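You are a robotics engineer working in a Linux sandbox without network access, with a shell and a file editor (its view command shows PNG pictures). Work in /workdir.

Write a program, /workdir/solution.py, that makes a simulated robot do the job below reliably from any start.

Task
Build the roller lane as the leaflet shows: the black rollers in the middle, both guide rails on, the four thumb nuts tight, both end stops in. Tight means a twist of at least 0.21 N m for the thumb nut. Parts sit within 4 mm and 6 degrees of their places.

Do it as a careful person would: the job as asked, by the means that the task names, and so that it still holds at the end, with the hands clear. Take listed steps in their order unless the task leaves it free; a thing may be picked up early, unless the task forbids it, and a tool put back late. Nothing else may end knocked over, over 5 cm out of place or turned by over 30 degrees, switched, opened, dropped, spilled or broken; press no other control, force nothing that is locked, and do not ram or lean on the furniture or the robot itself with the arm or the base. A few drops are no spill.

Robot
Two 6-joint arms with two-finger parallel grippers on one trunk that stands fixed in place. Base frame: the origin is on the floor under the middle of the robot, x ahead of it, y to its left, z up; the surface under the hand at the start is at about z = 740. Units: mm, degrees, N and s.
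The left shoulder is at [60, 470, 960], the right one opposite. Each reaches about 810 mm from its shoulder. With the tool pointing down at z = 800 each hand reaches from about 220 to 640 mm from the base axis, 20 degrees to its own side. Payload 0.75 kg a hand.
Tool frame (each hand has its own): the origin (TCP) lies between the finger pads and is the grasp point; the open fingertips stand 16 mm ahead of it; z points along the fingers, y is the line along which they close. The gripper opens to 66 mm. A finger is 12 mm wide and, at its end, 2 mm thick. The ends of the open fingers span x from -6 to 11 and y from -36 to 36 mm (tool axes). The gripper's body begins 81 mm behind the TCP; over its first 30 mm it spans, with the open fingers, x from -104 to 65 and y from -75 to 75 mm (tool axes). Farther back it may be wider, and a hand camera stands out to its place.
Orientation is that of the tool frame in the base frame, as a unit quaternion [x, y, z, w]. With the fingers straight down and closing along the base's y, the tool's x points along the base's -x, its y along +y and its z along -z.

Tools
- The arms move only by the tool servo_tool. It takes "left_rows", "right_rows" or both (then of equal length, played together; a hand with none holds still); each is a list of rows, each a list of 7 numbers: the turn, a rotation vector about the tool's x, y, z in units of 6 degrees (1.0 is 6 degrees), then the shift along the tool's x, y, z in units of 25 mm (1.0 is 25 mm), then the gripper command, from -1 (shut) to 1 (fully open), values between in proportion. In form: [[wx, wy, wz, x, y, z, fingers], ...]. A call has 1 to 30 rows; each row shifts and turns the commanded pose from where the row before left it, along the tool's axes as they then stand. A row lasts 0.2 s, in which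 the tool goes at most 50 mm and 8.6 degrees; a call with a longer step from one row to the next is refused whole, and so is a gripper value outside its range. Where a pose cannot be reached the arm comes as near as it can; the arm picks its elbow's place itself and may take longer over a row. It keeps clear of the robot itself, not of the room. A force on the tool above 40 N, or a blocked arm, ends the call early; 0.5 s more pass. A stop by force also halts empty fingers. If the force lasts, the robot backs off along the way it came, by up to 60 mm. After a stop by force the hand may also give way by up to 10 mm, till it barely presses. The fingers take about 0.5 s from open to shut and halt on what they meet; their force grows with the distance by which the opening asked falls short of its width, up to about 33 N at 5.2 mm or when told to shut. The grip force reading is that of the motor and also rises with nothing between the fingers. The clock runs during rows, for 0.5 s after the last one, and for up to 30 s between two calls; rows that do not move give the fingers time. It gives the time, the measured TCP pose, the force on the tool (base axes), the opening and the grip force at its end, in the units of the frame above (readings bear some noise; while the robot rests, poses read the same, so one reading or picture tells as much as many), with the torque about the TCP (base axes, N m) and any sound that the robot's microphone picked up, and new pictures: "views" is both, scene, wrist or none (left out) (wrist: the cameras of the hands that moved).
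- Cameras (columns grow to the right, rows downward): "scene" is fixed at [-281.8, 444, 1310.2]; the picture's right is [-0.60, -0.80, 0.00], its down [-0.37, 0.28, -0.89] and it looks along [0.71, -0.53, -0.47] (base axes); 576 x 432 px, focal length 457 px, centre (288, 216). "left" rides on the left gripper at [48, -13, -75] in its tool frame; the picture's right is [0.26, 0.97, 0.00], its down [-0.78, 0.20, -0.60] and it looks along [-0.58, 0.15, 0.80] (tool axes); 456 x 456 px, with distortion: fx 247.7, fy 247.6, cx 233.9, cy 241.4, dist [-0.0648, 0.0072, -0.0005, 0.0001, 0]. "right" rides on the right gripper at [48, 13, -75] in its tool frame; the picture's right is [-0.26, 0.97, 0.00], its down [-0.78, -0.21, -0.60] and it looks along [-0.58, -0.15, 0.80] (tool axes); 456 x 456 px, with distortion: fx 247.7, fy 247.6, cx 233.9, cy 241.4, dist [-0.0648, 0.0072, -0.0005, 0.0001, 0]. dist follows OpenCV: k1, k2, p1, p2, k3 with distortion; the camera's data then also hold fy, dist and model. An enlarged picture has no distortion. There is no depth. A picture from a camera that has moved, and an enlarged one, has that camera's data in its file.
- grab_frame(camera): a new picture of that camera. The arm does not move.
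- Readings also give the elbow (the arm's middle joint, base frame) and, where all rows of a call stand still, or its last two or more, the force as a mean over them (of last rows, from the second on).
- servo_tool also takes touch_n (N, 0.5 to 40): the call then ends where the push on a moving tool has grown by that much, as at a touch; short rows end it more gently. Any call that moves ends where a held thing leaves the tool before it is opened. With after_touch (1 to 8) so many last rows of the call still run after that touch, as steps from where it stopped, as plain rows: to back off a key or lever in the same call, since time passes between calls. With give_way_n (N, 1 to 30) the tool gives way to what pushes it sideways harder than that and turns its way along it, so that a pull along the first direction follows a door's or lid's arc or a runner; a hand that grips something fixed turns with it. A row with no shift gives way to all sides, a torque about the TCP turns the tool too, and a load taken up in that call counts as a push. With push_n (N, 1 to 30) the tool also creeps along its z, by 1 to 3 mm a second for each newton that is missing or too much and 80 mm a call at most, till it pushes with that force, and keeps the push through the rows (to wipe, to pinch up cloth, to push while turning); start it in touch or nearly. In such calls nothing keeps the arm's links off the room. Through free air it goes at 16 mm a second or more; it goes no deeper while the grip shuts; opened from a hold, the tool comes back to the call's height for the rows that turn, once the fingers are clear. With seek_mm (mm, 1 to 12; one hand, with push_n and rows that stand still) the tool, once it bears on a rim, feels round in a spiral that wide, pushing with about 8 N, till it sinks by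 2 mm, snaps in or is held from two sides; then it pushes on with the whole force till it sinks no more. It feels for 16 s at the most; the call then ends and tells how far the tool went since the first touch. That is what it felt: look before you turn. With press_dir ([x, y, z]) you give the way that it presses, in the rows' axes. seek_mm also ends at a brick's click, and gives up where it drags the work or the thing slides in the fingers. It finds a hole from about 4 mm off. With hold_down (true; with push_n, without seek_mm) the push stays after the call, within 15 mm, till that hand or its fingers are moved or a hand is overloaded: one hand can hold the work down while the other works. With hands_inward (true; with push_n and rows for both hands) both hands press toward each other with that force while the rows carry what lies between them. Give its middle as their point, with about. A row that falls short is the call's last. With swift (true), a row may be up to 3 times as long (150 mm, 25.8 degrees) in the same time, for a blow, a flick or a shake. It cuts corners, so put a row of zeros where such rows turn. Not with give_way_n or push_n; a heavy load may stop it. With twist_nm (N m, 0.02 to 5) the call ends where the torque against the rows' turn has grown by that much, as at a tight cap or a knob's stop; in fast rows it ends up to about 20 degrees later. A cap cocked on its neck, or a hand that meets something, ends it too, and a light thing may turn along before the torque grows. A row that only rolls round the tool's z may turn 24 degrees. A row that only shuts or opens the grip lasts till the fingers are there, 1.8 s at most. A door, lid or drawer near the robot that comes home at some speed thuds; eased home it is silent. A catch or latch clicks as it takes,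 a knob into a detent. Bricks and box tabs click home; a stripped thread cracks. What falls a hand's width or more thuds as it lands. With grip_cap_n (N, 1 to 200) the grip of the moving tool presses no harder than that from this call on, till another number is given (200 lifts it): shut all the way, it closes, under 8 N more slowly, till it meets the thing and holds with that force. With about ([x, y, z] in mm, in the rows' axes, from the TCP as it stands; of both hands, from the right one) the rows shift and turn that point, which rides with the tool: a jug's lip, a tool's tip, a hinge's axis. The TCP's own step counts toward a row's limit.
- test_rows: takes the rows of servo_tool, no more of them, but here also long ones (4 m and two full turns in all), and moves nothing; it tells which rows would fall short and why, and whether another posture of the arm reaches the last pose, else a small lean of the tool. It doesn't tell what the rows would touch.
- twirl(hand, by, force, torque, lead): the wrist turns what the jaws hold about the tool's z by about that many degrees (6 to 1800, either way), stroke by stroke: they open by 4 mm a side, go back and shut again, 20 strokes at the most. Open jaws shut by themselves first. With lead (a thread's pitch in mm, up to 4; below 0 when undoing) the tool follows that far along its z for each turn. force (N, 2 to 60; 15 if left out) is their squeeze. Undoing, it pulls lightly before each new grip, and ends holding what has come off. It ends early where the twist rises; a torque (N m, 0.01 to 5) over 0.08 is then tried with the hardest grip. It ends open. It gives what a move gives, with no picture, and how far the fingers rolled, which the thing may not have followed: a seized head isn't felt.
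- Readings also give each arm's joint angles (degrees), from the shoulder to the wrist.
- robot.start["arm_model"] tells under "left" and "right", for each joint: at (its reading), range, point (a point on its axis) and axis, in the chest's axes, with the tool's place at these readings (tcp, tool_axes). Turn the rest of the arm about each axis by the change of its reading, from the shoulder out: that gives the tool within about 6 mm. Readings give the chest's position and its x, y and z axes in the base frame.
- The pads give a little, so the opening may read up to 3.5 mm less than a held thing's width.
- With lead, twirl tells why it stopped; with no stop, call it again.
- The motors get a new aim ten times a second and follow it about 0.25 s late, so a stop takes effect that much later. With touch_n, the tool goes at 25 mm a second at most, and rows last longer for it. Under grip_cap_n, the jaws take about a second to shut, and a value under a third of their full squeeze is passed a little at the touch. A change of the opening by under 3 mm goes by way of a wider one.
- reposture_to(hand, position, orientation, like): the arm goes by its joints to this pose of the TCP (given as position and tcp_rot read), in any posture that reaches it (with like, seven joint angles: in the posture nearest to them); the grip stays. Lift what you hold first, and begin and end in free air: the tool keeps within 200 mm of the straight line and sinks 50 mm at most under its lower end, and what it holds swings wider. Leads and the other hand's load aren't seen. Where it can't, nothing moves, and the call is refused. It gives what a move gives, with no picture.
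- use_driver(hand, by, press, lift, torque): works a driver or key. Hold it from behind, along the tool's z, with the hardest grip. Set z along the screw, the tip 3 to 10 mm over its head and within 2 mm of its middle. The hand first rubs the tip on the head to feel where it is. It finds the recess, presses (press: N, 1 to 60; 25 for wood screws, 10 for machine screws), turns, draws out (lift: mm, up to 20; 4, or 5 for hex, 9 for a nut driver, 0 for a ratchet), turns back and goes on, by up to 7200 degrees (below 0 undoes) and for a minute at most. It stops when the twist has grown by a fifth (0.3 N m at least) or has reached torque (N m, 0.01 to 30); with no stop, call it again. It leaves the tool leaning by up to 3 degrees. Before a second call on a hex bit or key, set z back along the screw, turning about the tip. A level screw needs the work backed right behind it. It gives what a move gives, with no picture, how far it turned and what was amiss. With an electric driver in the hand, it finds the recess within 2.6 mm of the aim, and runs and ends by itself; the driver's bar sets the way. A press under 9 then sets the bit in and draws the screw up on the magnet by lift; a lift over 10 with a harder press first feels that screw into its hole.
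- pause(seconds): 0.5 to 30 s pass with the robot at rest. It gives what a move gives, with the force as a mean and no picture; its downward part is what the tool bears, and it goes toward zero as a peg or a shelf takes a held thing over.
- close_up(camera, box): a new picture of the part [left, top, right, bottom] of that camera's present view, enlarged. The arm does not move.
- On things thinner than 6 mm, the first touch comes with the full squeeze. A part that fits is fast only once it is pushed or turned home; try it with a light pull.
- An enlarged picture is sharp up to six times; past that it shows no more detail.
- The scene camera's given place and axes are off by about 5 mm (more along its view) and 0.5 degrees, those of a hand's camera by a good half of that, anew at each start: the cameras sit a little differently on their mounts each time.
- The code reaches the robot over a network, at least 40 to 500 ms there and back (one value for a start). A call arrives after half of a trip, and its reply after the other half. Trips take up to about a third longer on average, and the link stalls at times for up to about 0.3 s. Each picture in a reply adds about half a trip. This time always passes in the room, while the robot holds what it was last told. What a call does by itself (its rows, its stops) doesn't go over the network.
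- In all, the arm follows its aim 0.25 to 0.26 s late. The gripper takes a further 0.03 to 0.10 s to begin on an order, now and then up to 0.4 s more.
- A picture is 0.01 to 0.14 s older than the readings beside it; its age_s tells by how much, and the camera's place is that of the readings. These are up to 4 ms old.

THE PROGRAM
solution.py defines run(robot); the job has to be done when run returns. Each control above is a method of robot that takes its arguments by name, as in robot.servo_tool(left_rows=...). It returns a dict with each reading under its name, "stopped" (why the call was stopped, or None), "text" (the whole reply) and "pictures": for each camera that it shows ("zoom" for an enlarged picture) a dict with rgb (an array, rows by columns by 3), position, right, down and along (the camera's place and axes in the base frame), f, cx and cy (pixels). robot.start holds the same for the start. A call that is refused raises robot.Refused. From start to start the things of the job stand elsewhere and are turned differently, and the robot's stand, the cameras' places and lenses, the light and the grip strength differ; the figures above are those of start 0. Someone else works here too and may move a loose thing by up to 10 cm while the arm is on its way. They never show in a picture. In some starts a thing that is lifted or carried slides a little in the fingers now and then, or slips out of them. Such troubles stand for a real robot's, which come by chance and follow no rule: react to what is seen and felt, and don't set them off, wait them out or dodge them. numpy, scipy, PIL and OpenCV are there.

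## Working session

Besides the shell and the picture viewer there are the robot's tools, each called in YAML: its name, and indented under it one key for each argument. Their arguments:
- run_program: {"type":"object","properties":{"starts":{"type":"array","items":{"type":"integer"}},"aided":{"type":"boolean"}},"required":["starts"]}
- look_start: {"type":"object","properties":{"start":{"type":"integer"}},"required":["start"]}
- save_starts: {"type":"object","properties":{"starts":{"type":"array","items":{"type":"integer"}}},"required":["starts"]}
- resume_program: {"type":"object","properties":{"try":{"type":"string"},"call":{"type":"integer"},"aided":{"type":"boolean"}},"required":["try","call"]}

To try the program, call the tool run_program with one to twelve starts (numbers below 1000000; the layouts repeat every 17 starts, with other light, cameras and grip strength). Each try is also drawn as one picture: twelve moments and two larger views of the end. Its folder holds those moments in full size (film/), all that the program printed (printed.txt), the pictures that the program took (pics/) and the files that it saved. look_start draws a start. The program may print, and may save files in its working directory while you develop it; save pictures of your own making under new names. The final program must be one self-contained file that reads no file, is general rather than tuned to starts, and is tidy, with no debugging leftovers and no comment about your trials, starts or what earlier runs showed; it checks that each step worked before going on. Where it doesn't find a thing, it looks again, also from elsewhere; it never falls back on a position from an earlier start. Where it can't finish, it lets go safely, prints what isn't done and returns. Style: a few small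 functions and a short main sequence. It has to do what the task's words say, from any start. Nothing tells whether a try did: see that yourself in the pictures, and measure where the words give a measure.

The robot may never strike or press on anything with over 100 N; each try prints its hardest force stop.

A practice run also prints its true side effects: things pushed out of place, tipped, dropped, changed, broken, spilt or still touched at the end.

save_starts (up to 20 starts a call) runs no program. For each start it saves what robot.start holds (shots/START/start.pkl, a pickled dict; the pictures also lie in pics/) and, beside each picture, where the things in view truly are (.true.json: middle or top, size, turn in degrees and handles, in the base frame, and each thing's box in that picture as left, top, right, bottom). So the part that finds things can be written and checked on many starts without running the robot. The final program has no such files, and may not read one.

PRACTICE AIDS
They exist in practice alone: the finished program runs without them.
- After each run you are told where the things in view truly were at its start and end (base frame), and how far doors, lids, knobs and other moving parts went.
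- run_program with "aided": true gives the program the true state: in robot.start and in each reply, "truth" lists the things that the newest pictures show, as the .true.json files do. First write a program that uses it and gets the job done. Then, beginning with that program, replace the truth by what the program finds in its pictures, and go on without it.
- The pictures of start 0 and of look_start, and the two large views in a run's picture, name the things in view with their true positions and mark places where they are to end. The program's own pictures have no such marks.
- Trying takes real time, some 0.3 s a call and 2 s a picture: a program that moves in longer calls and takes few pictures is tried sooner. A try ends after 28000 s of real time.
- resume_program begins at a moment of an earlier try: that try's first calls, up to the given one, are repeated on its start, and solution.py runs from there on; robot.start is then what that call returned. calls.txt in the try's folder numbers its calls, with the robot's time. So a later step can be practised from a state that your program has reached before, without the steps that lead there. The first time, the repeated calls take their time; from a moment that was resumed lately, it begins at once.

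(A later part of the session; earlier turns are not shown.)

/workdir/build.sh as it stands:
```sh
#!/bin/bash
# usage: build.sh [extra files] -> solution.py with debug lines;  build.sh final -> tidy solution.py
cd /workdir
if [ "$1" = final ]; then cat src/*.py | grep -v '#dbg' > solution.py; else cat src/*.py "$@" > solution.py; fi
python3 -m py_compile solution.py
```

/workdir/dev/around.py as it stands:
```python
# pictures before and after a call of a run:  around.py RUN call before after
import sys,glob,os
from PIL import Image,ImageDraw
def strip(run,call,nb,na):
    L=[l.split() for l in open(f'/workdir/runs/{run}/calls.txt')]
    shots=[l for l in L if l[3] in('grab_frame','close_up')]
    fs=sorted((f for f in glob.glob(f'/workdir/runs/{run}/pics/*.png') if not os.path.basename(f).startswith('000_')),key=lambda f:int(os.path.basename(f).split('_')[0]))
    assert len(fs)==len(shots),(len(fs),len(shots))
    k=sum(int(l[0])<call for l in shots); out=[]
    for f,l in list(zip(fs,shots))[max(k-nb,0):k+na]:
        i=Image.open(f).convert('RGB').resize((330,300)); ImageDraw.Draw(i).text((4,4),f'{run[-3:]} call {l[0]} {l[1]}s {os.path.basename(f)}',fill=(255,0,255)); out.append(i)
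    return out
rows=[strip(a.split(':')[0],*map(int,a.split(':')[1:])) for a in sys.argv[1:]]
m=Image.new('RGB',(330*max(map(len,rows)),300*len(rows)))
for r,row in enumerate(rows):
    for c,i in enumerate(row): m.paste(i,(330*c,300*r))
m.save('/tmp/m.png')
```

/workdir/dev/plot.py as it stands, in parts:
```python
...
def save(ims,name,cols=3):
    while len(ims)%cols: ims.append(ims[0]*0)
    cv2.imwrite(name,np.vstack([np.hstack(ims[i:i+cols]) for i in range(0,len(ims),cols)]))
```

```bash
cd /workdir; grep -E "^MOVE|TROUBLE|STOP|REACH|END|CRASH|denied|know rail|sight" runs/051_start709/trace.txt | cut -c1-160; python3 dev/around.py 049_start701:299:2:4 049_start702:958:2:4 049_start703:655:2:4; sed -n 648,662p runs/049_start703/calls.txt | paste - - - - -; cat runs/049_start703/printed.txt
```

```text
   know rail [-147.23   38.99   -0.48] [ -0.26  -0.02 -89.85] 
   know rail [-208.94    6.26    1.63] [ 1.32 -0.39 94.13] 
MOVE right rail [291.89  27.09 739.52] -> far guide rail [90.  0. 60.] cost 0.88 grip -32.83 30.00 tilt 0.00 call 28
sight rail [-0.92 -0.56  0.39 -0.04 -0.16  0.  ] [1.00 113] 
sight rail [-0.47 -0.06 -0.2   0.02  0.17  0.06] [1.00 115] 
   know rail [-116.     66.21    0.  ] [ 0.  0. 90.] 
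TROUBLE no hand can bring a part to the place of the near guide rail call 69
   know rail [-208.43    5.62    0.64] [  0.09   0.01 -85.88] 
MOVE left rail [230.69  -6.29 740.64] -> near guide rail [-90.   0.  60.] cost 1.56 grip 2.50 0.00 tilt 0.00 call 78
sight rail [-0.96 -0.63  0.69 -0.06  0.35 -0.  ] [1.00 155] 
denied rail [229.99  -5.38 741.33] 0.00 170
sight rail [0. 0. 0. 0. 0. 0.] [0.00 170] 
TROUBLE things are not where they were call 86
   know rail [-170.46   82.62   -0.07] [ -0.12  -0.06 -88.48] 
MOVE left rail [268.67  70.71 739.93] -> near guide rail [-90.   0.  60.] cost 0.21 grip 6.49 -25.00 tilt 0.00 call 93
sight rail [-0.12  0.01  0.98 -0.29  0.08 -0.12] [0.98 197] 
sight rail [-0.4  -0.2   0.39 -0.09  0.01  0.01] [0.98 194] 
END calls 150 cpu 70.21 MB 425
648 1306.0 s grab_frame	649 1307.8 s servo_tool	650 1308.7 s servo_tool	651 1309.5 s servo_tool	652 1310.4 s servo_tool
653 1311.3 s servo_tool	654 1312.2 s servo_tool	655 1313.4 s servo_tool	656 1314.8 s reposture_to	657 1315.7 s reposture_to
658 1317.0 s servo_tool	659 1319.0 s servo_tool	660 1319.2 s test_rows	661 1319.4 s test_rows	662 1324.3 s servo_tool
The roller lane is built.
```

View /tmp/m.png

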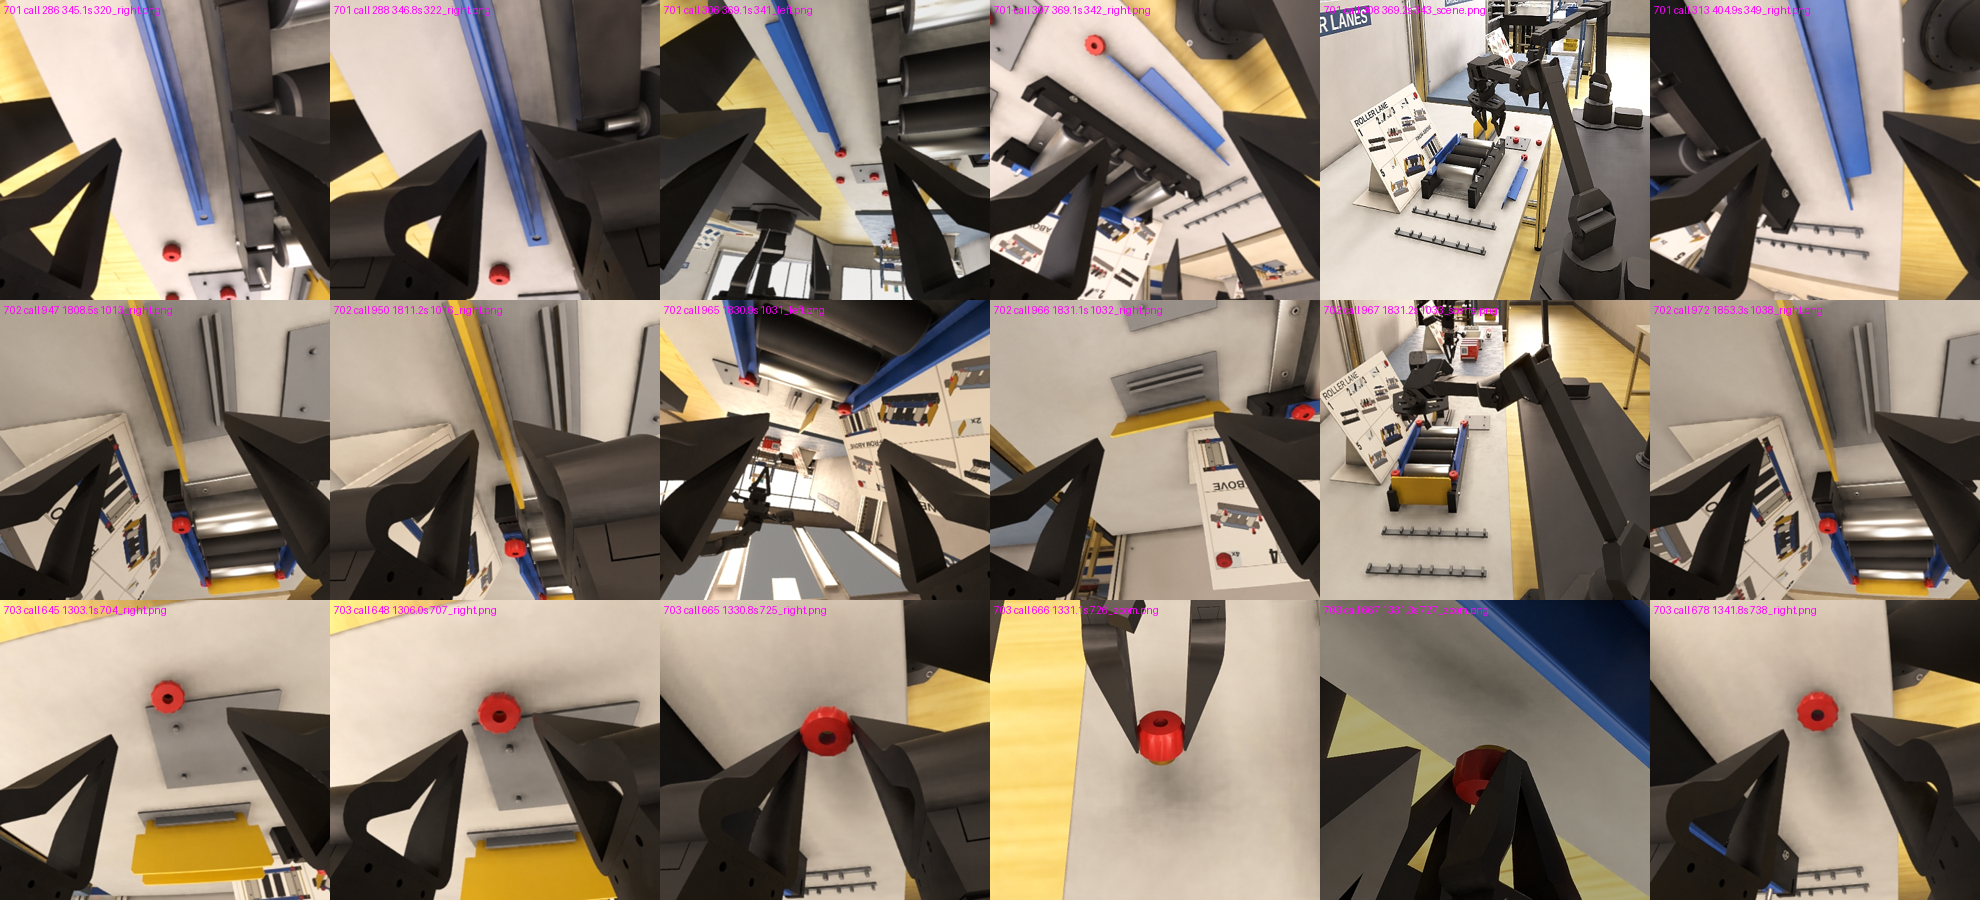

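```bash
cd /workdir; ./build.sh final; cp solution.py final_052.py; cp -r src src_052; diff final_049.py solution.py; grep -nE "dbg|trace\(|snap\(|open\(|truth" solution.py
```

```text
1729a1730,1737
> def distrust(cell, part):
>     """Forgets the loose parts at and round one for which no move is found, so that they are looked at anew."""
>     away = lambda other: gap(other.pose, part.pose)[0]
>     for other in sorted(cell.on(None), key=away, reverse=True):
>         if away(other) < 120 * (1 + cell.setbacks):
>             cell.forget(other)
> 
> 
1746a1755
>         distrust(cell, parts[-1])
1964a1974
>         distrust(cell, part)
```

run_program:
  starts: [712,713,714,715,716,717,718,719,720,721,722,723]

```text
start 712: the program ran to its end; ended at 1765 s after 967 calls; force stops 0; side effects: none; picture: runs/052_start712/film.png
truly, at the start (base frame, mm): short steel roller middle [278.0, 335.0, 771.0], turned -180.0 degrees; short rubber roller middle [434.0, 335.0, 771.0], turned -180.0 degrees; short rubber roller middle [512.0, 335.0, 771.0], turned -180.0 degrees; short steel roller middle [356.0, 335.0, 771.0], turned -180.0 degrees; guide rail middle [221.0, 53.0, 758.0], turned 90.0 degrees; guide rail middle [278.0, 9.0, 758.0], turned -92.0 degrees; end stop middle [452.0, -340.0, 786.0], turned 0.0 degrees; end stop middle [508.0, -340.0, 786.0], turned 0.0 degrees; thumb nut middle [305.0, -208.0, 749.0], turned -100.0 degrees; thumb nut middle [481.0, -81.0, 749.0], turned 3.0 degrees; thumb nut middle [299.0, -465.0, 749.0], turned 65.0 degrees; thumb nut middle [319.0, -311.0, 755.0], turned -97.0 degrees; leaflet middle [688.0, 118.0, 873.0], turned -86.0 degrees
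truly, at the end (base frame, mm): short steel roller middle [446.0, -112.0, 794.0], turned -90.0 degrees; short rubber roller middle [445.0, -38.0, 794.0], turned -90.0 degrees; short rubber roller middle [445.0, 38.0, 794.0], turned -90.0 degrees; short steel roller middle [445.0, 113.0, 794.0], turned -90.0 degrees; guide rail middle [355.0, 0.0, 818.0], turned 90.0 degrees; guide rail middle [536.0, 1.0, 818.0], turned -90.0 degrees; end stop middle [445.0, 189.0, 794.0], turned -90.0 degrees; end stop middle [445.0, -189.0, 794.0], turned -90.0 degrees; thumb nut middle [535.0, -150.0, 813.0], turned 118.0 degrees; thumb nut middle [355.0, 150.0, 813.0], turned 47.0 degrees; thumb nut middle [535.0, 150.0, 813.0], turned -76.0 degrees; thumb nut middle [355.0, -150.0, 813.0], turned -133.0 degrees
Trying again: things are not where they were
The roller lane is built.

start 713: the program ran to its end; ended at 1676 s after 931 calls; force stops 0; side effects: none; picture: runs/052_start713/film.png
truly, at the start (base frame, mm): short steel roller middle [278.0, 335.0, 771.0], turned 180.0 degrees; short rubber roller middle [434.0, 335.0, 771.0], turned 180.0 degrees; short rubber roller middle [512.0, 335.0, 771.0], turned 180.0 degrees; short steel roller middle [356.0, 335.0, 771.0], turned 180.0 degrees; guide rail middle [214.0, -46.0, 758.0], turned -90.0 degrees; guide rail middle [269.0, 10.0, 758.0], turned -94.0 degrees; end stop middle [452.0, -340.0, 786.0], turned 0.0 degrees; end stop middle [508.0, -340.0, 786.0], turned 0.0 degrees; thumb nut middle [224.0, -379.0, 749.0], turned 150.0 degrees; thumb nut middle [344.0, -299.0, 755.0], turned -118.0 degrees; thumb nut middle [262.0, -196.0, 749.0], turned 25.0 degrees; thumb nut middle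 [290.0, -312.0, 755.0], turned 159.0 degrees; leaflet middle [692.0, 8.0, 873.0], turned -85.0 degrees
truly, at the end (base frame, mm): short steel roller middle [444.0, -113.0, 794.0], turned -90.0 degrees; short rubber roller middle [444.0, -37.0, 794.0], turned -90.0 degrees; short rubber roller middle [445.0, 37.0, 794.0], turned 90.0 degrees; short steel roller middle [444.0, 112.0, 794.0], turned 90.0 degrees; guide rail middle [356.0, 1.0, 818.0], turned -90.0 degrees; guide rail middle [535.0, -1.0, 818.0], turned -90.0 degrees; end stop middle [446.0, 189.0, 794.0], turned -90.0 degrees; end stop middle [446.0, -190.0, 794.0], turned -90.0 degrees; thumb nut middle [355.0, 150.0, 813.0], turned 44.0 degrees; thumb nut middle [355.0, -150.0, 813.0], turned 118.0 degrees; thumb nut middle [535.0, 150.0, 813.0], turned -139.0 degrees; thumb nut middle [535.0, -150.0, 813.0], turned 16.0 degrees
The roller lane is built.

start 714: the program ran to its end; ended at 2149 s after 943 calls; force stops 0; side effects: none; picture: runs/052_start714/film.png
truly, at the start (base frame, mm): short steel roller middle [328.0, 285.0, 771.0], turned 180.0 degrees; short rubber roller middle [484.0, 285.0, 771.0], turned 180.0 degrees; short rubber roller middle [562.0, 285.0, 771.0], turned 180.0 degrees; short steel roller middle [406.0, 285.0, 771.0], turned 180.0 degrees; guide rail middle [264.0, -154.0, 758.0], turned -90.0 degrees; guide rail middle [347.0, -10.0, 758.0], turned -93.0 degrees; end stop middle [502.0, -390.0, 786.0], turned 0.0 degrees; end stop middle [558.0, -390.0, 786.0], turned 0.0 degrees; thumb nut middle [350.0, -248.0, 749.0], turned 61.0 degrees; thumb nut middle [345.0, -313.0, 755.0], turned -93.0 degrees; thumb nut middle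 [347.0, -362.0, 755.0], turned -176.0 degrees; thumb nut middle [289.0, -458.0, 749.0], turned -155.0 degrees
truly, at the end (base frame, mm): short steel roller middle [495.0, 62.0, 794.0], turned 90.0 degrees; short rubber roller middle [495.0, -87.0, 794.0], turned -90.0 degrees; short rubber roller middle [493.0, -12.0, 794.0], turned -90.0 degrees; short steel roller middle [495.0, -162.0, 794.0], turned -90.0 degrees; guide rail middle [406.0, -49.0, 818.0], turned -90.0 degrees; guide rail middle [584.0, -50.0, 818.0], turned -90.0 degrees; end stop middle [496.0, 140.0, 794.0], turned 90.0 degrees; end stop middle [496.0, -239.0, 794.0], turned -90.0 degrees; thumb nut middle [405.0, 100.0, 813.0], turned 96.0 degrees; thumb nut middle [405.0, -200.0, 813.0], turned -124.0 degrees; thumb nut middle [585.0, -200.0, 813.0], turned -115.0 degrees; thumb nut middle [585.0, 100.0, 813.0], turned -157.0 degrees
The roller lane is built.

start 715: the program ran to its end; ended at 2001 s after 1113 calls; force stops 0; side effects: none; picture: runs/052_start715/film.png
truly, at the start (base frame, mm): short steel roller middle [428.0, 285.0, 771.0], turned 180.0 degrees; short rubber roller middle [584.0, 285.0, 771.0], turned 180.0 degrees; short rubber roller middle [662.0, 285.0, 771.0], turned 180.0 degrees; short steel roller middle [506.0, 285.0, 771.0], turned 180.0 degrees; guide rail middle [383.0, -40.0, 758.0], turned -93.0 degrees; guide rail middle [453.0, -74.0, 758.0], turned -87.0 degrees; end stop middle [602.0, -390.0, 786.0], turned 0.0 degrees; end stop middle [658.0, -390.0, 786.0], turned 0.0 degrees; thumb nut middle [384.0, -428.0, 749.0], turned 161.0 degrees; thumb nut middle [401.0, -523.0, 749.0], turned -93.0 degrees; thumb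 nut middle [373.0, -269.0, 749.0], turned -75.0 degrees; thumb nut middle [454.0, -281.0, 749.0], turned -3.0 degrees
truly, at the end (base frame, mm): short steel roller middle [597.0, 62.0, 794.0], turned -90.0 degrees; short rubber roller middle [594.0, -88.0, 794.0], turned 90.0 degrees; short rubber roller middle [594.0, -13.0, 794.0], turned -90.0 degrees; short steel roller middle [594.0, -163.0, 794.0], turned 90.0 degrees; guide rail middle [684.0, -51.0, 818.0], turned -90.0 degrees; guide rail middle [505.0, -50.0, 818.0], turned -90.0 degrees; end stop middle [596.0, 140.0, 794.0], turned 90.0 degrees; end stop middle [595.0, -240.0, 794.0], turned -90.0 degrees; thumb nut middle [685.0, 100.0, 813.0], turned -14.0 degrees; thumb nut middle [505.0, -200.0, 813.0], turned -123.0 degrees; thumb nut middle [685.0, -200.0, 813.0], turned 146.0 degrees; thumb nut middle [505.0, 100.0, 813.0], turned -77.0 degrees
The roller lane is built.

start 716: the program ran to its end; ended at 2091 s after 1013 calls; force stops 0; side effects: none; picture: runs/052_start716/film.png
truly, at the start (base frame, mm): short steel roller middle [378.0, 235.0, 771.0], turned 180.0 degrees; short rubber roller middle [534.0, 235.0, 771.0], turned 180.0 degrees; short rubber roller middle [612.0, 235.0, 771.0], turned 180.0 degrees; short steel roller middle [456.0, 235.0, 771.0], turned 180.0 degrees; guide rail middle [311.0, -87.0, 758.0], turned -91.0 degrees; guide rail middle [398.0, -148.0, 758.0], turned -89.0 degrees; end stop middle [552.0, -440.0, 786.0], turned 0.0 degrees; end stop middle [608.0, -440.0, 786.0], turned 0.0 degrees; thumb nut middle [318.0, -468.0, 749.0], turned 94.0 degrees; thumb nut middle [404.0, -392.0, 755.0], turned -155.0 degrees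; thumb nut middle [476.0, -508.0, 749.0], turned -67.0 degrees; thumb nut middle [306.0, -339.0, 749.0], turned 67.0 degrees
truly, at the end (base frame, mm): short steel roller middle [546.0, 12.0, 794.0], turned -90.0 degrees; short rubber roller middle [544.0, -137.0, 794.0], turned -90.0 degrees; short rubber roller middle [545.0, -62.0, 794.0], turned -90.0 degrees; short steel roller middle [544.0, -212.0, 794.0], turned -90.0 degrees; guide rail middle [455.0, -99.0, 818.0], turned -90.0 degrees; guide rail middle [634.0, -100.0, 818.0], turned -90.0 degrees; end stop middle [546.0, 90.0, 794.0], turned 90.0 degrees; end stop middle [545.0, -290.0, 794.0], turned -90.0 degrees; thumb nut middle [635.0, -250.0, 813.0], turned -43.0 degrees; thumb nut middle [455.0, -250.0, 813.0], turned 175.0 degrees; thumb nut middle [635.0, 50.0, 813.0], turned -127.0 degrees; thumb nut middle [455.0, 50.0, 813.0], turned -63.0 degrees
The roller lane is built.

start 717: the program ran to its end; ended at 2157 s after 1060 calls; force stops 0; side effects: none; picture: runs/052_start717/film.png
truly, at the start (base frame, mm): short steel roller middle [428.0, 285.0, 771.0], turned 180.0 degrees; short rubber roller middle [584.0, 285.0, 771.0], turned 180.0 degrees; short rubber roller middle [662.0, 285.0, 771.0], turned 180.0 degrees; short steel roller middle [506.0, 285.0, 771.0], turned 180.0 degrees; guide rail middle [375.0, -9.0, 758.0], turned -88.0 degrees; guide rail middle [438.0, -40.0, 758.0], turned -90.0 degrees; end stop middle [602.0, -390.0, 786.0], turned 0.0 degrees; end stop middle [658.0, -390.0, 786.0], turned 0.0 degrees; thumb nut middle [427.0, -429.0, 750.0], turned 72.0 degrees; thumb nut middle [387.0, -487.0, 749.0], turned 6.0 degrees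; thumb nut middle [367.0, -393.0, 749.0], turned 129.0 degrees; thumb nut middle [371.0, -229.0, 749.0], turned -174.0 degrees
truly, at the end (base frame, mm): short steel roller middle [596.0, 62.0, 794.0], turned -90.0 degrees; short rubber roller middle [597.0, -87.0, 794.0], turned 90.0 degrees; short rubber roller middle [596.0, -13.0, 794.0], turned -90.0 degrees; short steel roller middle [593.0, -163.0, 794.0], turned 90.0 degrees; guide rail middle [685.0, -51.0, 818.0], turned -90.0 degrees; guide rail middle [506.0, -49.0, 818.0], turned -90.0 degrees; end stop middle [596.0, 139.0, 794.0], turned 90.0 degrees; end stop middle [595.0, -240.0, 794.0], turned -90.0 degrees; thumb nut middle [505.0, 100.0, 813.0], turned 17.0 degrees; thumb nut middle [505.0, -200.0, 813.0], turned -68.0 degrees; thumb nut middle [685.0, 100.0, 813.0], turned -178.0 degrees; thumb nut middle [685.0, -200.0, 813.0], turned 43.0 degrees
Trying again: things are not where they were
The roller lane is built.

start 718: the program ran to its end; ended at 1849 s after 1007 calls; force stops 0; side effects: none; picture: runs/052_start718/film.png
truly, at the start (base frame, mm): short steel roller middle [378.0, 285.0, 771.0], turned 180.0 degrees; short rubber roller middle [534.0, 285.0, 771.0], turned 180.0 degrees; short rubber roller middle [612.0, 285.0, 771.0], turned 180.0 degrees; short steel roller middle [456.0, 285.0, 771.0], turned 180.0 degrees; guide rail middle [324.0, -13.0, 758.0], turned -86.0 degrees; guide rail middle [402.0, -10.0, 758.0], turned -89.0 degrees; end stop middle [552.0, -390.0, 786.0], turned 0.0 degrees; end stop middle [608.0, -390.0, 786.0], turned 0.0 degrees; thumb nut middle [346.0, -221.0, 749.0], turned 175.0 degrees; thumb nut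 middle [445.0, -506.0, 749.0], turned -55.0 degrees; thumb nut middle [309.0, -378.0, 749.0], turned 74.0 degrees; thumb nut middle [415.0, -353.0, 755.0], turned 119.0 degrees
truly, at the end (base frame, mm): short steel roller middle [546.0, 62.0, 794.0], turned -90.0 degrees; short rubber roller middle [545.0, -87.0, 794.0], turned -90.0 degrees; short rubber roller middle [544.0, -13.0, 794.0], turned -90.0 degrees; short steel roller middle [545.0, -162.0, 794.0], turned 90.0 degrees; guide rail middle [634.0, -51.0, 818.0], turned -90.0 degrees; guide rail middle [455.0, -49.0, 818.0], turned 90.0 degrees; end stop middle [545.0, 139.0, 794.0], turned 90.0 degrees; end stop middle [546.0, -239.0, 794.0], turned 90.0 degrees; thumb nut middle [635.0, -200.0, 813.0], turned -169.0 degrees; thumb nut middle [635.0, 100.0, 813.0], turned 135.0 degrees; thumb nut middle [455.0, 100.0, 813.0], turned 156.0 degrees; thumb nut middle [455.0, -200.0, 813.0], turned 78.0 degrees
Trying again: things are not where they were
The roller lane is built.

start 719: the program ran to its end; ended at 1934 s after 949 calls; force stops 0; side effects: none; picture: runs/052_start719/film.png
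truly, at the start (base frame, mm): short steel roller middle [328.0, 235.0, 771.0], turned -180.0 degrees; short rubber roller middle [484.0, 235.0, 771.0], turned -180.0 degrees; short rubber roller middle [562.0, 235.0, 771.0], turned -180.0 degrees; short steel roller middle [406.0, 235.0, 771.0], turned -180.0 degrees; guide rail middle [281.0, -141.0, 758.0], turned -86.0 degrees; guide rail middle [355.0, -110.0, 758.0], turned -93.0 degrees; end stop middle [502.0, -440.0, 786.0], turned 0.0 degrees; end stop middle [558.0, -440.0, 786.0], turned 0.0 degrees; thumb nut middle [378.0, -323.0, 749.0], turned -118.0 degrees; thumb nut middle [266.0, -349.0, 749.0], turned -108.0 degrees; thumb nut middle [381.0, -422.0, 755.0], turned 160.0 degrees; thumb nut middle [354.0, -515.0, 749.0], turned 23.0 degrees; leaflet middle [735.0, -223.0, 873.0], turned -97.0 degrees
truly, at the end (base frame, mm): short steel roller middle [493.0, 12.0, 794.0], turned -90.0 degrees; short rubber roller middle [495.0, -137.0, 794.0], turned -90.0 degrees; short rubber roller middle [495.0, -62.0, 794.0], turned -90.0 degrees; short steel roller middle [495.0, -212.0, 794.0], turned -90.0 degrees; guide rail middle [585.0, -101.0, 818.0], turned 90.0 degrees; guide rail middle [405.0, -100.0, 818.0], turned -90.0 degrees; end stop middle [496.0, 89.0, 794.0], turned 90.0 degrees; end stop middle [495.0, -290.0, 794.0], turned -90.0 degrees; thumb nut middle [585.0, -250.0, 813.0], turned -62.0 degrees; thumb nut middle [405.0, 50.0, 813.0], turned 110.0 degrees; thumb nut middle [405.0, -250.0, 813.0], turned 46.0 degrees; thumb nut middle [585.0, 50.0, 813.0], turned -69.0 degrees; leaflet middle [735.0, -223.0, 873.0], turned -97.0 degrees
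The roller lane is built.

start 720: the program ran to its end; ended at 1979 s after 996 calls; force stops 0; side effects: none; picture: runs/052_start720/film.png
truly, at the start (base frame, mm): short steel roller middle [328.0, 385.0, 771.0], turned -180.0 degrees; short rubber roller middle [484.0, 385.0, 771.0], turned -180.0 degrees; short rubber roller middle [562.0, 385.0, 771.0], turned -180.0 degrees; short steel roller middle [406.0, 385.0, 771.0], turned -180.0 degrees; guide rail middle [284.0, 92.0, 758.0], turned 97.0 degrees; guide rail middle [350.0, 75.0, 758.0], turned -91.0 degrees; end stop middle [502.0, -290.0, 786.0], turned 0.0 degrees; end stop middle [558.0, -290.0, 786.0], turned 0.0 degrees; thumb nut middle [296.0, -297.0, 750.0], turned 84.0 degrees; thumb nut middle [321.0, -148.0, 749.0], turned 40.0 degrees; thumb nut middle [273.0, -223.0, 749.0], turned 177.0 degrees; thumb nut middle [379.0, -387.0, 749.0], turned -133.0 degrees
truly, at the end (base frame, mm): short steel roller middle [495.0, -62.0, 794.0], turned -90.0 degrees; short rubber roller middle [494.0, 13.0, 794.0], turned -90.0 degrees; short rubber roller middle [494.0, 88.0, 794.0], turned -90.0 degrees; short steel roller middle [496.0, 163.0, 794.0], turned -90.0 degrees; guide rail middle [585.0, 49.0, 818.0], turned -90.0 degrees; guide rail middle [406.0, 49.0, 818.0], turned -90.0 degrees; end stop middle [495.0, 241.0, 794.0], turned 90.0 degrees; end stop middle [495.0, -140.0, 794.0], turned -90.0 degrees; thumb nut middle [405.0, 200.0, 813.0], turned -98.0 degrees; thumb nut middle [585.0, -100.0, 813.0], turned -91.0 degrees; thumb nut middle [405.0, -100.0, 813.0], turned -166.0 degrees; thumb nut middle [585.0, 200.0, 813.0], turned 169.0 degrees
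The roller lane is built.

start 721: the program ran to its end; ended at 2015 s after 999 calls; force stops 0; side effects: none; picture: runs/052_start721/film.png
truly, at the start (base frame, mm): short steel roller middle [328.0, 335.0, 771.0], turned 180.0 degrees; short rubber roller middle [484.0, 335.0, 771.0], turned 180.0 degrees; short rubber roller middle [562.0, 335.0, 771.0], turned 180.0 degrees; short steel roller middle [406.0, 335.0, 771.0], turned 180.0 degrees; guide rail middle [282.0, 40.0, 758.0], turned -87.0 degrees; guide rail middle [336.0, -3.0, 758.0], turned -92.0 degrees; end stop middle [502.0, -340.0, 786.0], turned 0.0 degrees; end stop middle [558.0, -340.0, 786.0], turned 0.0 degrees; thumb nut middle [348.0, -497.0, 749.0], turned -81.0 degrees; thumb nut middle [273.0, -188.0, 749.0], turned 113.0 degrees; thumb nut middle [273.0, -367.0, 749.0], turned -3.0 degrees; thumb nut middle [270.0, -285.0, 749.0], turned -51.0 degrees
truly, at the end (base frame, mm): short steel roller middle [495.0, 112.0, 794.0], turned 90.0 degrees; short rubber roller middle [493.0, -37.0, 794.0], turned -90.0 degrees; short rubber roller middle [494.0, 37.0, 794.0], turned -90.0 degrees; short steel roller middle [495.0, -112.0, 794.0], turned -90.0 degrees; guide rail middle [406.0, 0.0, 818.0], turned 90.0 degrees; guide rail middle [585.0, 0.0, 818.0], turned -90.0 degrees; end stop middle [497.0, 189.0, 794.0], turned 90.0 degrees; end stop middle [495.0, -189.0, 794.0], turned -90.0 degrees; thumb nut middle [405.0, 150.0, 813.0], turned 38.0 degrees; thumb nut middle [405.0, -150.0, 813.0], turned 13.0 degrees; thumb nut middle [585.0, 150.0, 813.0], turned 30.0 degrees; thumb nut middle [585.0, -150.0, 813.0], turned 128.0 degrees
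The roller lane is built.

start 722: the program ran to its end; ended at 2331 s after 1098 calls; force stops 0; side effects: none; picture: runs/052_start722/film.png
truly, at the start (base frame, mm): short steel roller middle [378.0, 335.0, 771.0], turned -180.0 degrees; short rubber roller middle [534.0, 335.0, 771.0], turned -180.0 degrees; short rubber roller middle [612.0, 335.0, 771.0], turned -180.0 degrees; short steel roller middle [456.0, 335.0, 771.0], turned -180.0 degrees; guide rail middle [324.0, -85.0, 758.0], turned 95.0 degrees; guide rail middle [387.0, -27.0, 758.0], turned -90.0 degrees; end stop middle [552.0, -340.0, 786.0], turned 0.0 degrees; end stop middle [608.0, -340.0, 786.0], turned 0.0 degrees; thumb nut middle [461.0, -490.0, 749.0], turned 139.0 degrees; thumb nut middle [415.0, -322.0, 755.0], turned 114.0 degrees; thumb nut middle [489.0, -427.0, 749.0], turned 82.0 degrees; thumb nut middle [514.0, -203.0, 749.0], turned 3.0 degrees
truly, at the end (base frame, mm): short steel roller middle [544.0, 113.0, 794.0], turned -90.0 degrees; short rubber roller middle [544.0, -37.0, 794.0], turned -90.0 degrees; short rubber roller middle [545.0, 37.0, 794.0], turned -90.0 degrees; short steel roller middle [544.0, -112.0, 794.0], turned -90.0 degrees; guide rail middle [455.0, 0.0, 818.0], turned 90.0 degrees; guide rail middle [634.0, 1.0, 818.0], turned -90.0 degrees; end stop middle [546.0, 189.0, 794.0], turned 90.0 degrees; end stop middle [546.0, -190.0, 794.0], turned -90.0 degrees; thumb nut middle [455.0, 150.0, 813.0], turned 28.0 degrees; thumb nut middle [455.0, -150.0, 813.0], turned -164.0 degrees; thumb nut middle [635.0, 150.0, 813.0], turned -140.0 degrees; thumb nut middle [635.0, -150.0, 813.0], turned 12.0 degrees
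Trying again: things are not where they were
Trying again: the left hand was stopped
The roller lane is built.

start 723: the program ran to its end; ended at 1957 s after 975 calls; force stops 0; side effects: none; picture: runs/052_start723/film.png
truly, at the start (base frame, mm): short steel roller middle [328.0, 285.0, 771.0], turned 180.0 degrees; short rubber roller middle [484.0, 285.0, 771.0], turned 180.0 degrees; short rubber roller middle [562.0, 285.0, 771.0], turned 180.0 degrees; short steel roller middle [406.0, 285.0, 771.0], turned 180.0 degrees; guide rail middle [279.0, 3.0, 758.0], turned -87.0 degrees; guide rail middle [337.0, -10.0, 758.0], turned -93.0 degrees; end stop middle [502.0, -390.0, 786.0], turned 0.0 degrees; end stop middle [558.0, -390.0, 786.0], turned 0.0 degrees; thumb nut middle [346.0, -328.0, 756.0], turned -37.0 degrees; thumb nut middle [308.0, -244.0, 749.0], turned -171.0 degrees; thumb nut middle [268.0, -366.0, 749.0], turned 80.0 degrees; thumb nut middle [261.0, -310.0, 749.0], turned -4.0 degrees
truly, at the end (base frame, mm): short steel roller middle [496.0, 63.0, 794.0], turned -90.0 degrees; short rubber roller middle [496.0, -88.0, 794.0], turned -90.0 degrees; short rubber roller middle [495.0, -13.0, 794.0], turned -90.0 degrees; short steel roller middle [494.0, -162.0, 794.0], turned -90.0 degrees; guide rail middle [405.0, -50.0, 818.0], turned -90.0 degrees; guide rail middle [584.0, -50.0, 818.0], turned -90.0 degrees; end stop middle [496.0, 139.0, 794.0], turned 90.0 degrees; end stop middle [495.0, -240.0, 794.0], turned -90.0 degrees; thumb nut middle [405.0, 100.0, 813.0], turned -108.0 degrees; thumb nut middle [585.0, -200.0, 813.0], turned -129.0 degrees; thumb nut middle [405.0, -200.0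, 813.0], turned -75.0 degrees; thumb nut middle [585.0, 100.0, 813.0], turned -38.0 degrees
The roller lane is built.
```

```bash
cd /workdir; cmp solution.py final_052.py && echo same; c=$(grep -n reposture runs/052_start722/calls.txt | awk -F: '{if($1==p+1 && p>1) print p-1; p=$1}' | head -1); echo stop $c; python3 dev/around.py 052_start722:$c:2:4; python3 - <<'E'
from PIL import Image,ImageDraw
import glob
m=Image.new('RGB',(1980,3*310+300))
for k,s in enumerate(range(712,724)):
    i=Image.open(sorted(glob.glob(f'/workdir/runs/052_start{s}/film/11_*'))[0]).convert('RGB').resize((495,310)); ImageDraw.Draw(i).text((4,4),str(s),fill=(255,0,255)); m.paste(i,(495*(k%4),310*(k//4)))
m.paste(Image.open('/tmp/m.png'),(0,930)); m.save('/tmp/m.png')
E
grep -n "TIGHT" solution.py
```

```text
same
stop 155
1981:TIGHT, (NUT_WIDTH, NUT_OPENING) = .21, NUT.jaws()
2037:        while height > 3 or (height > -.3 and twist < 1.2 * TIGHT):
2043:            if min(hardest) < 1.4 * TIGHT:
2045:        return min(hardest) > TIGHT
```

View /tmp/m.png

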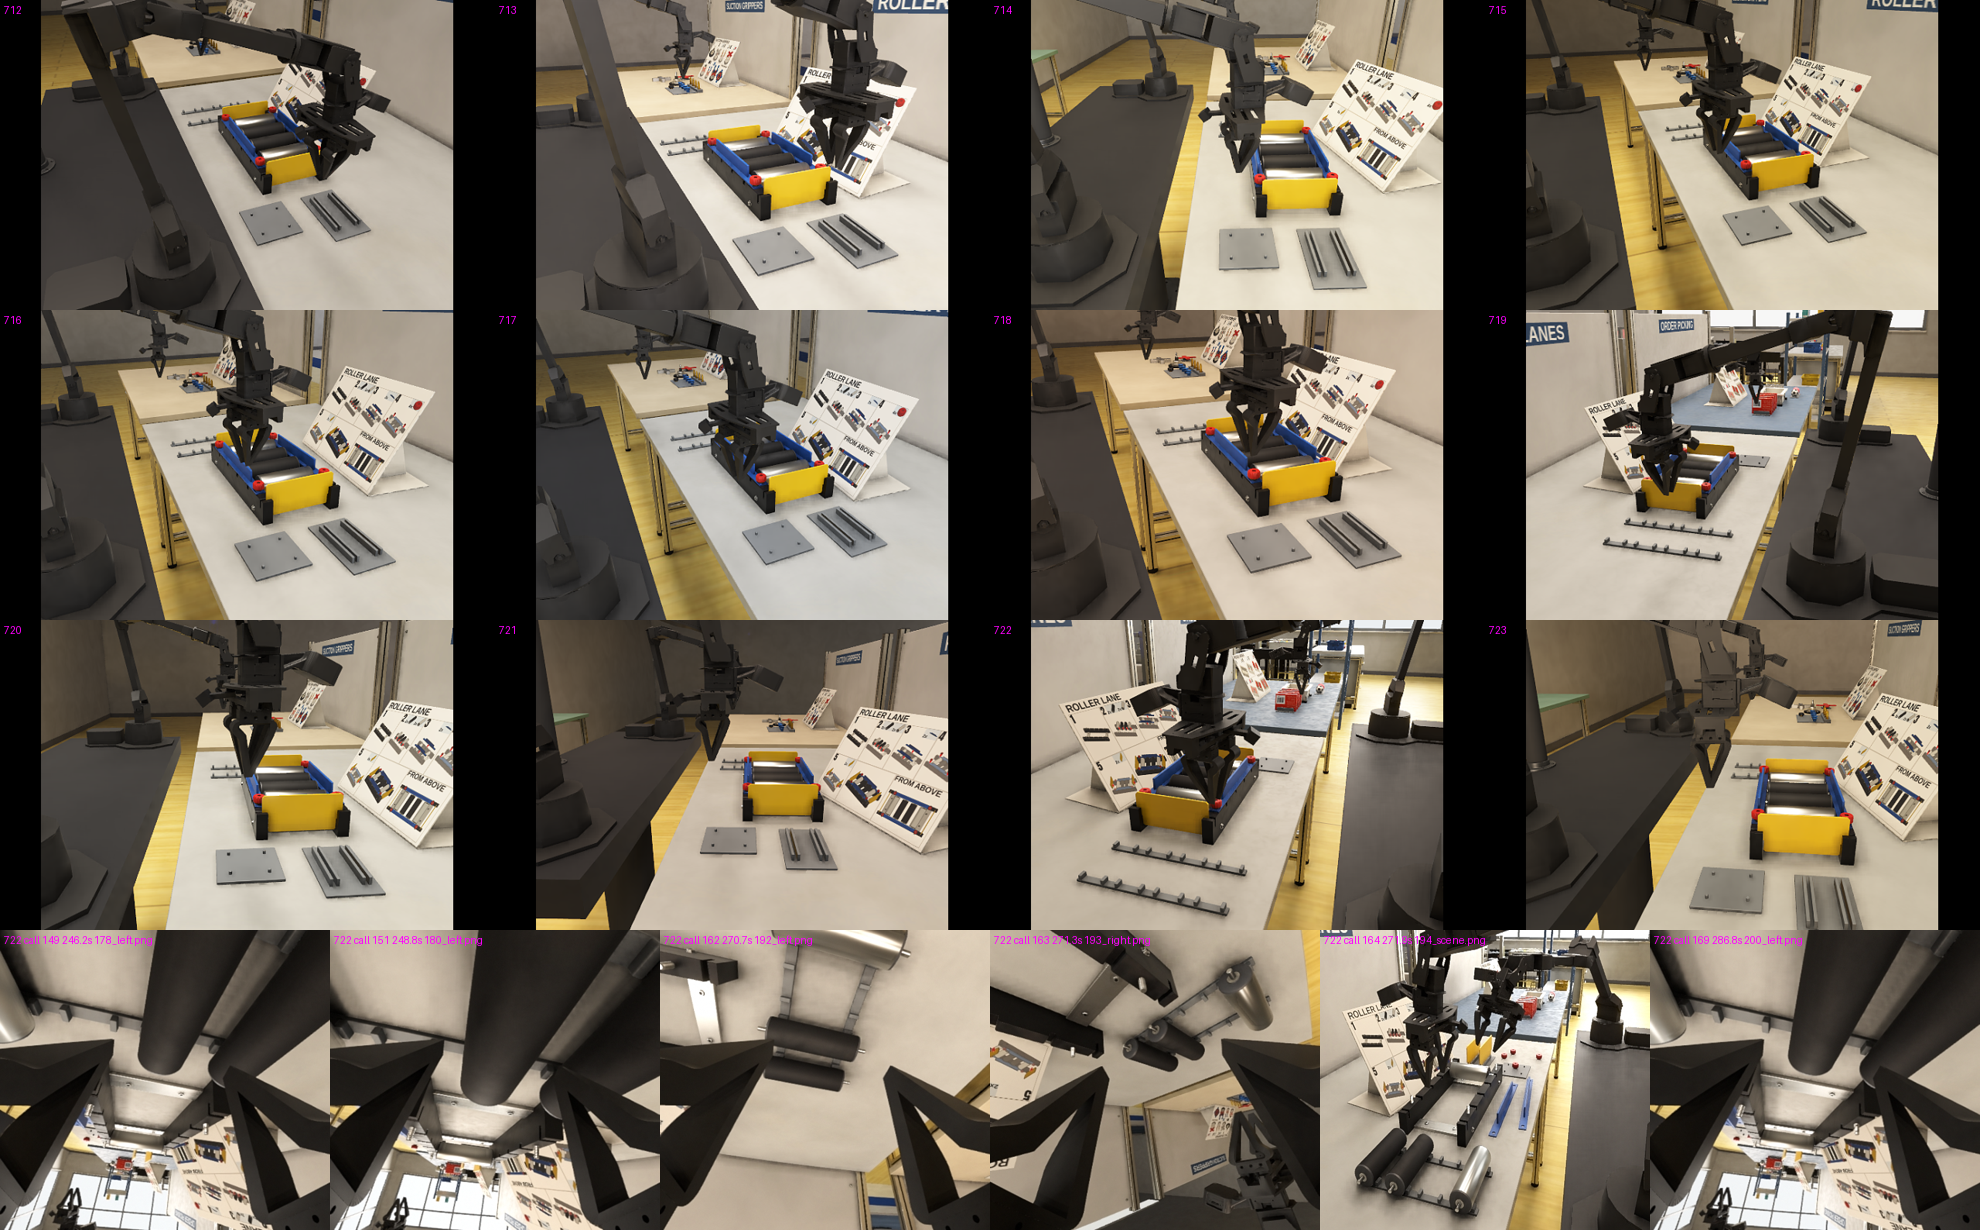

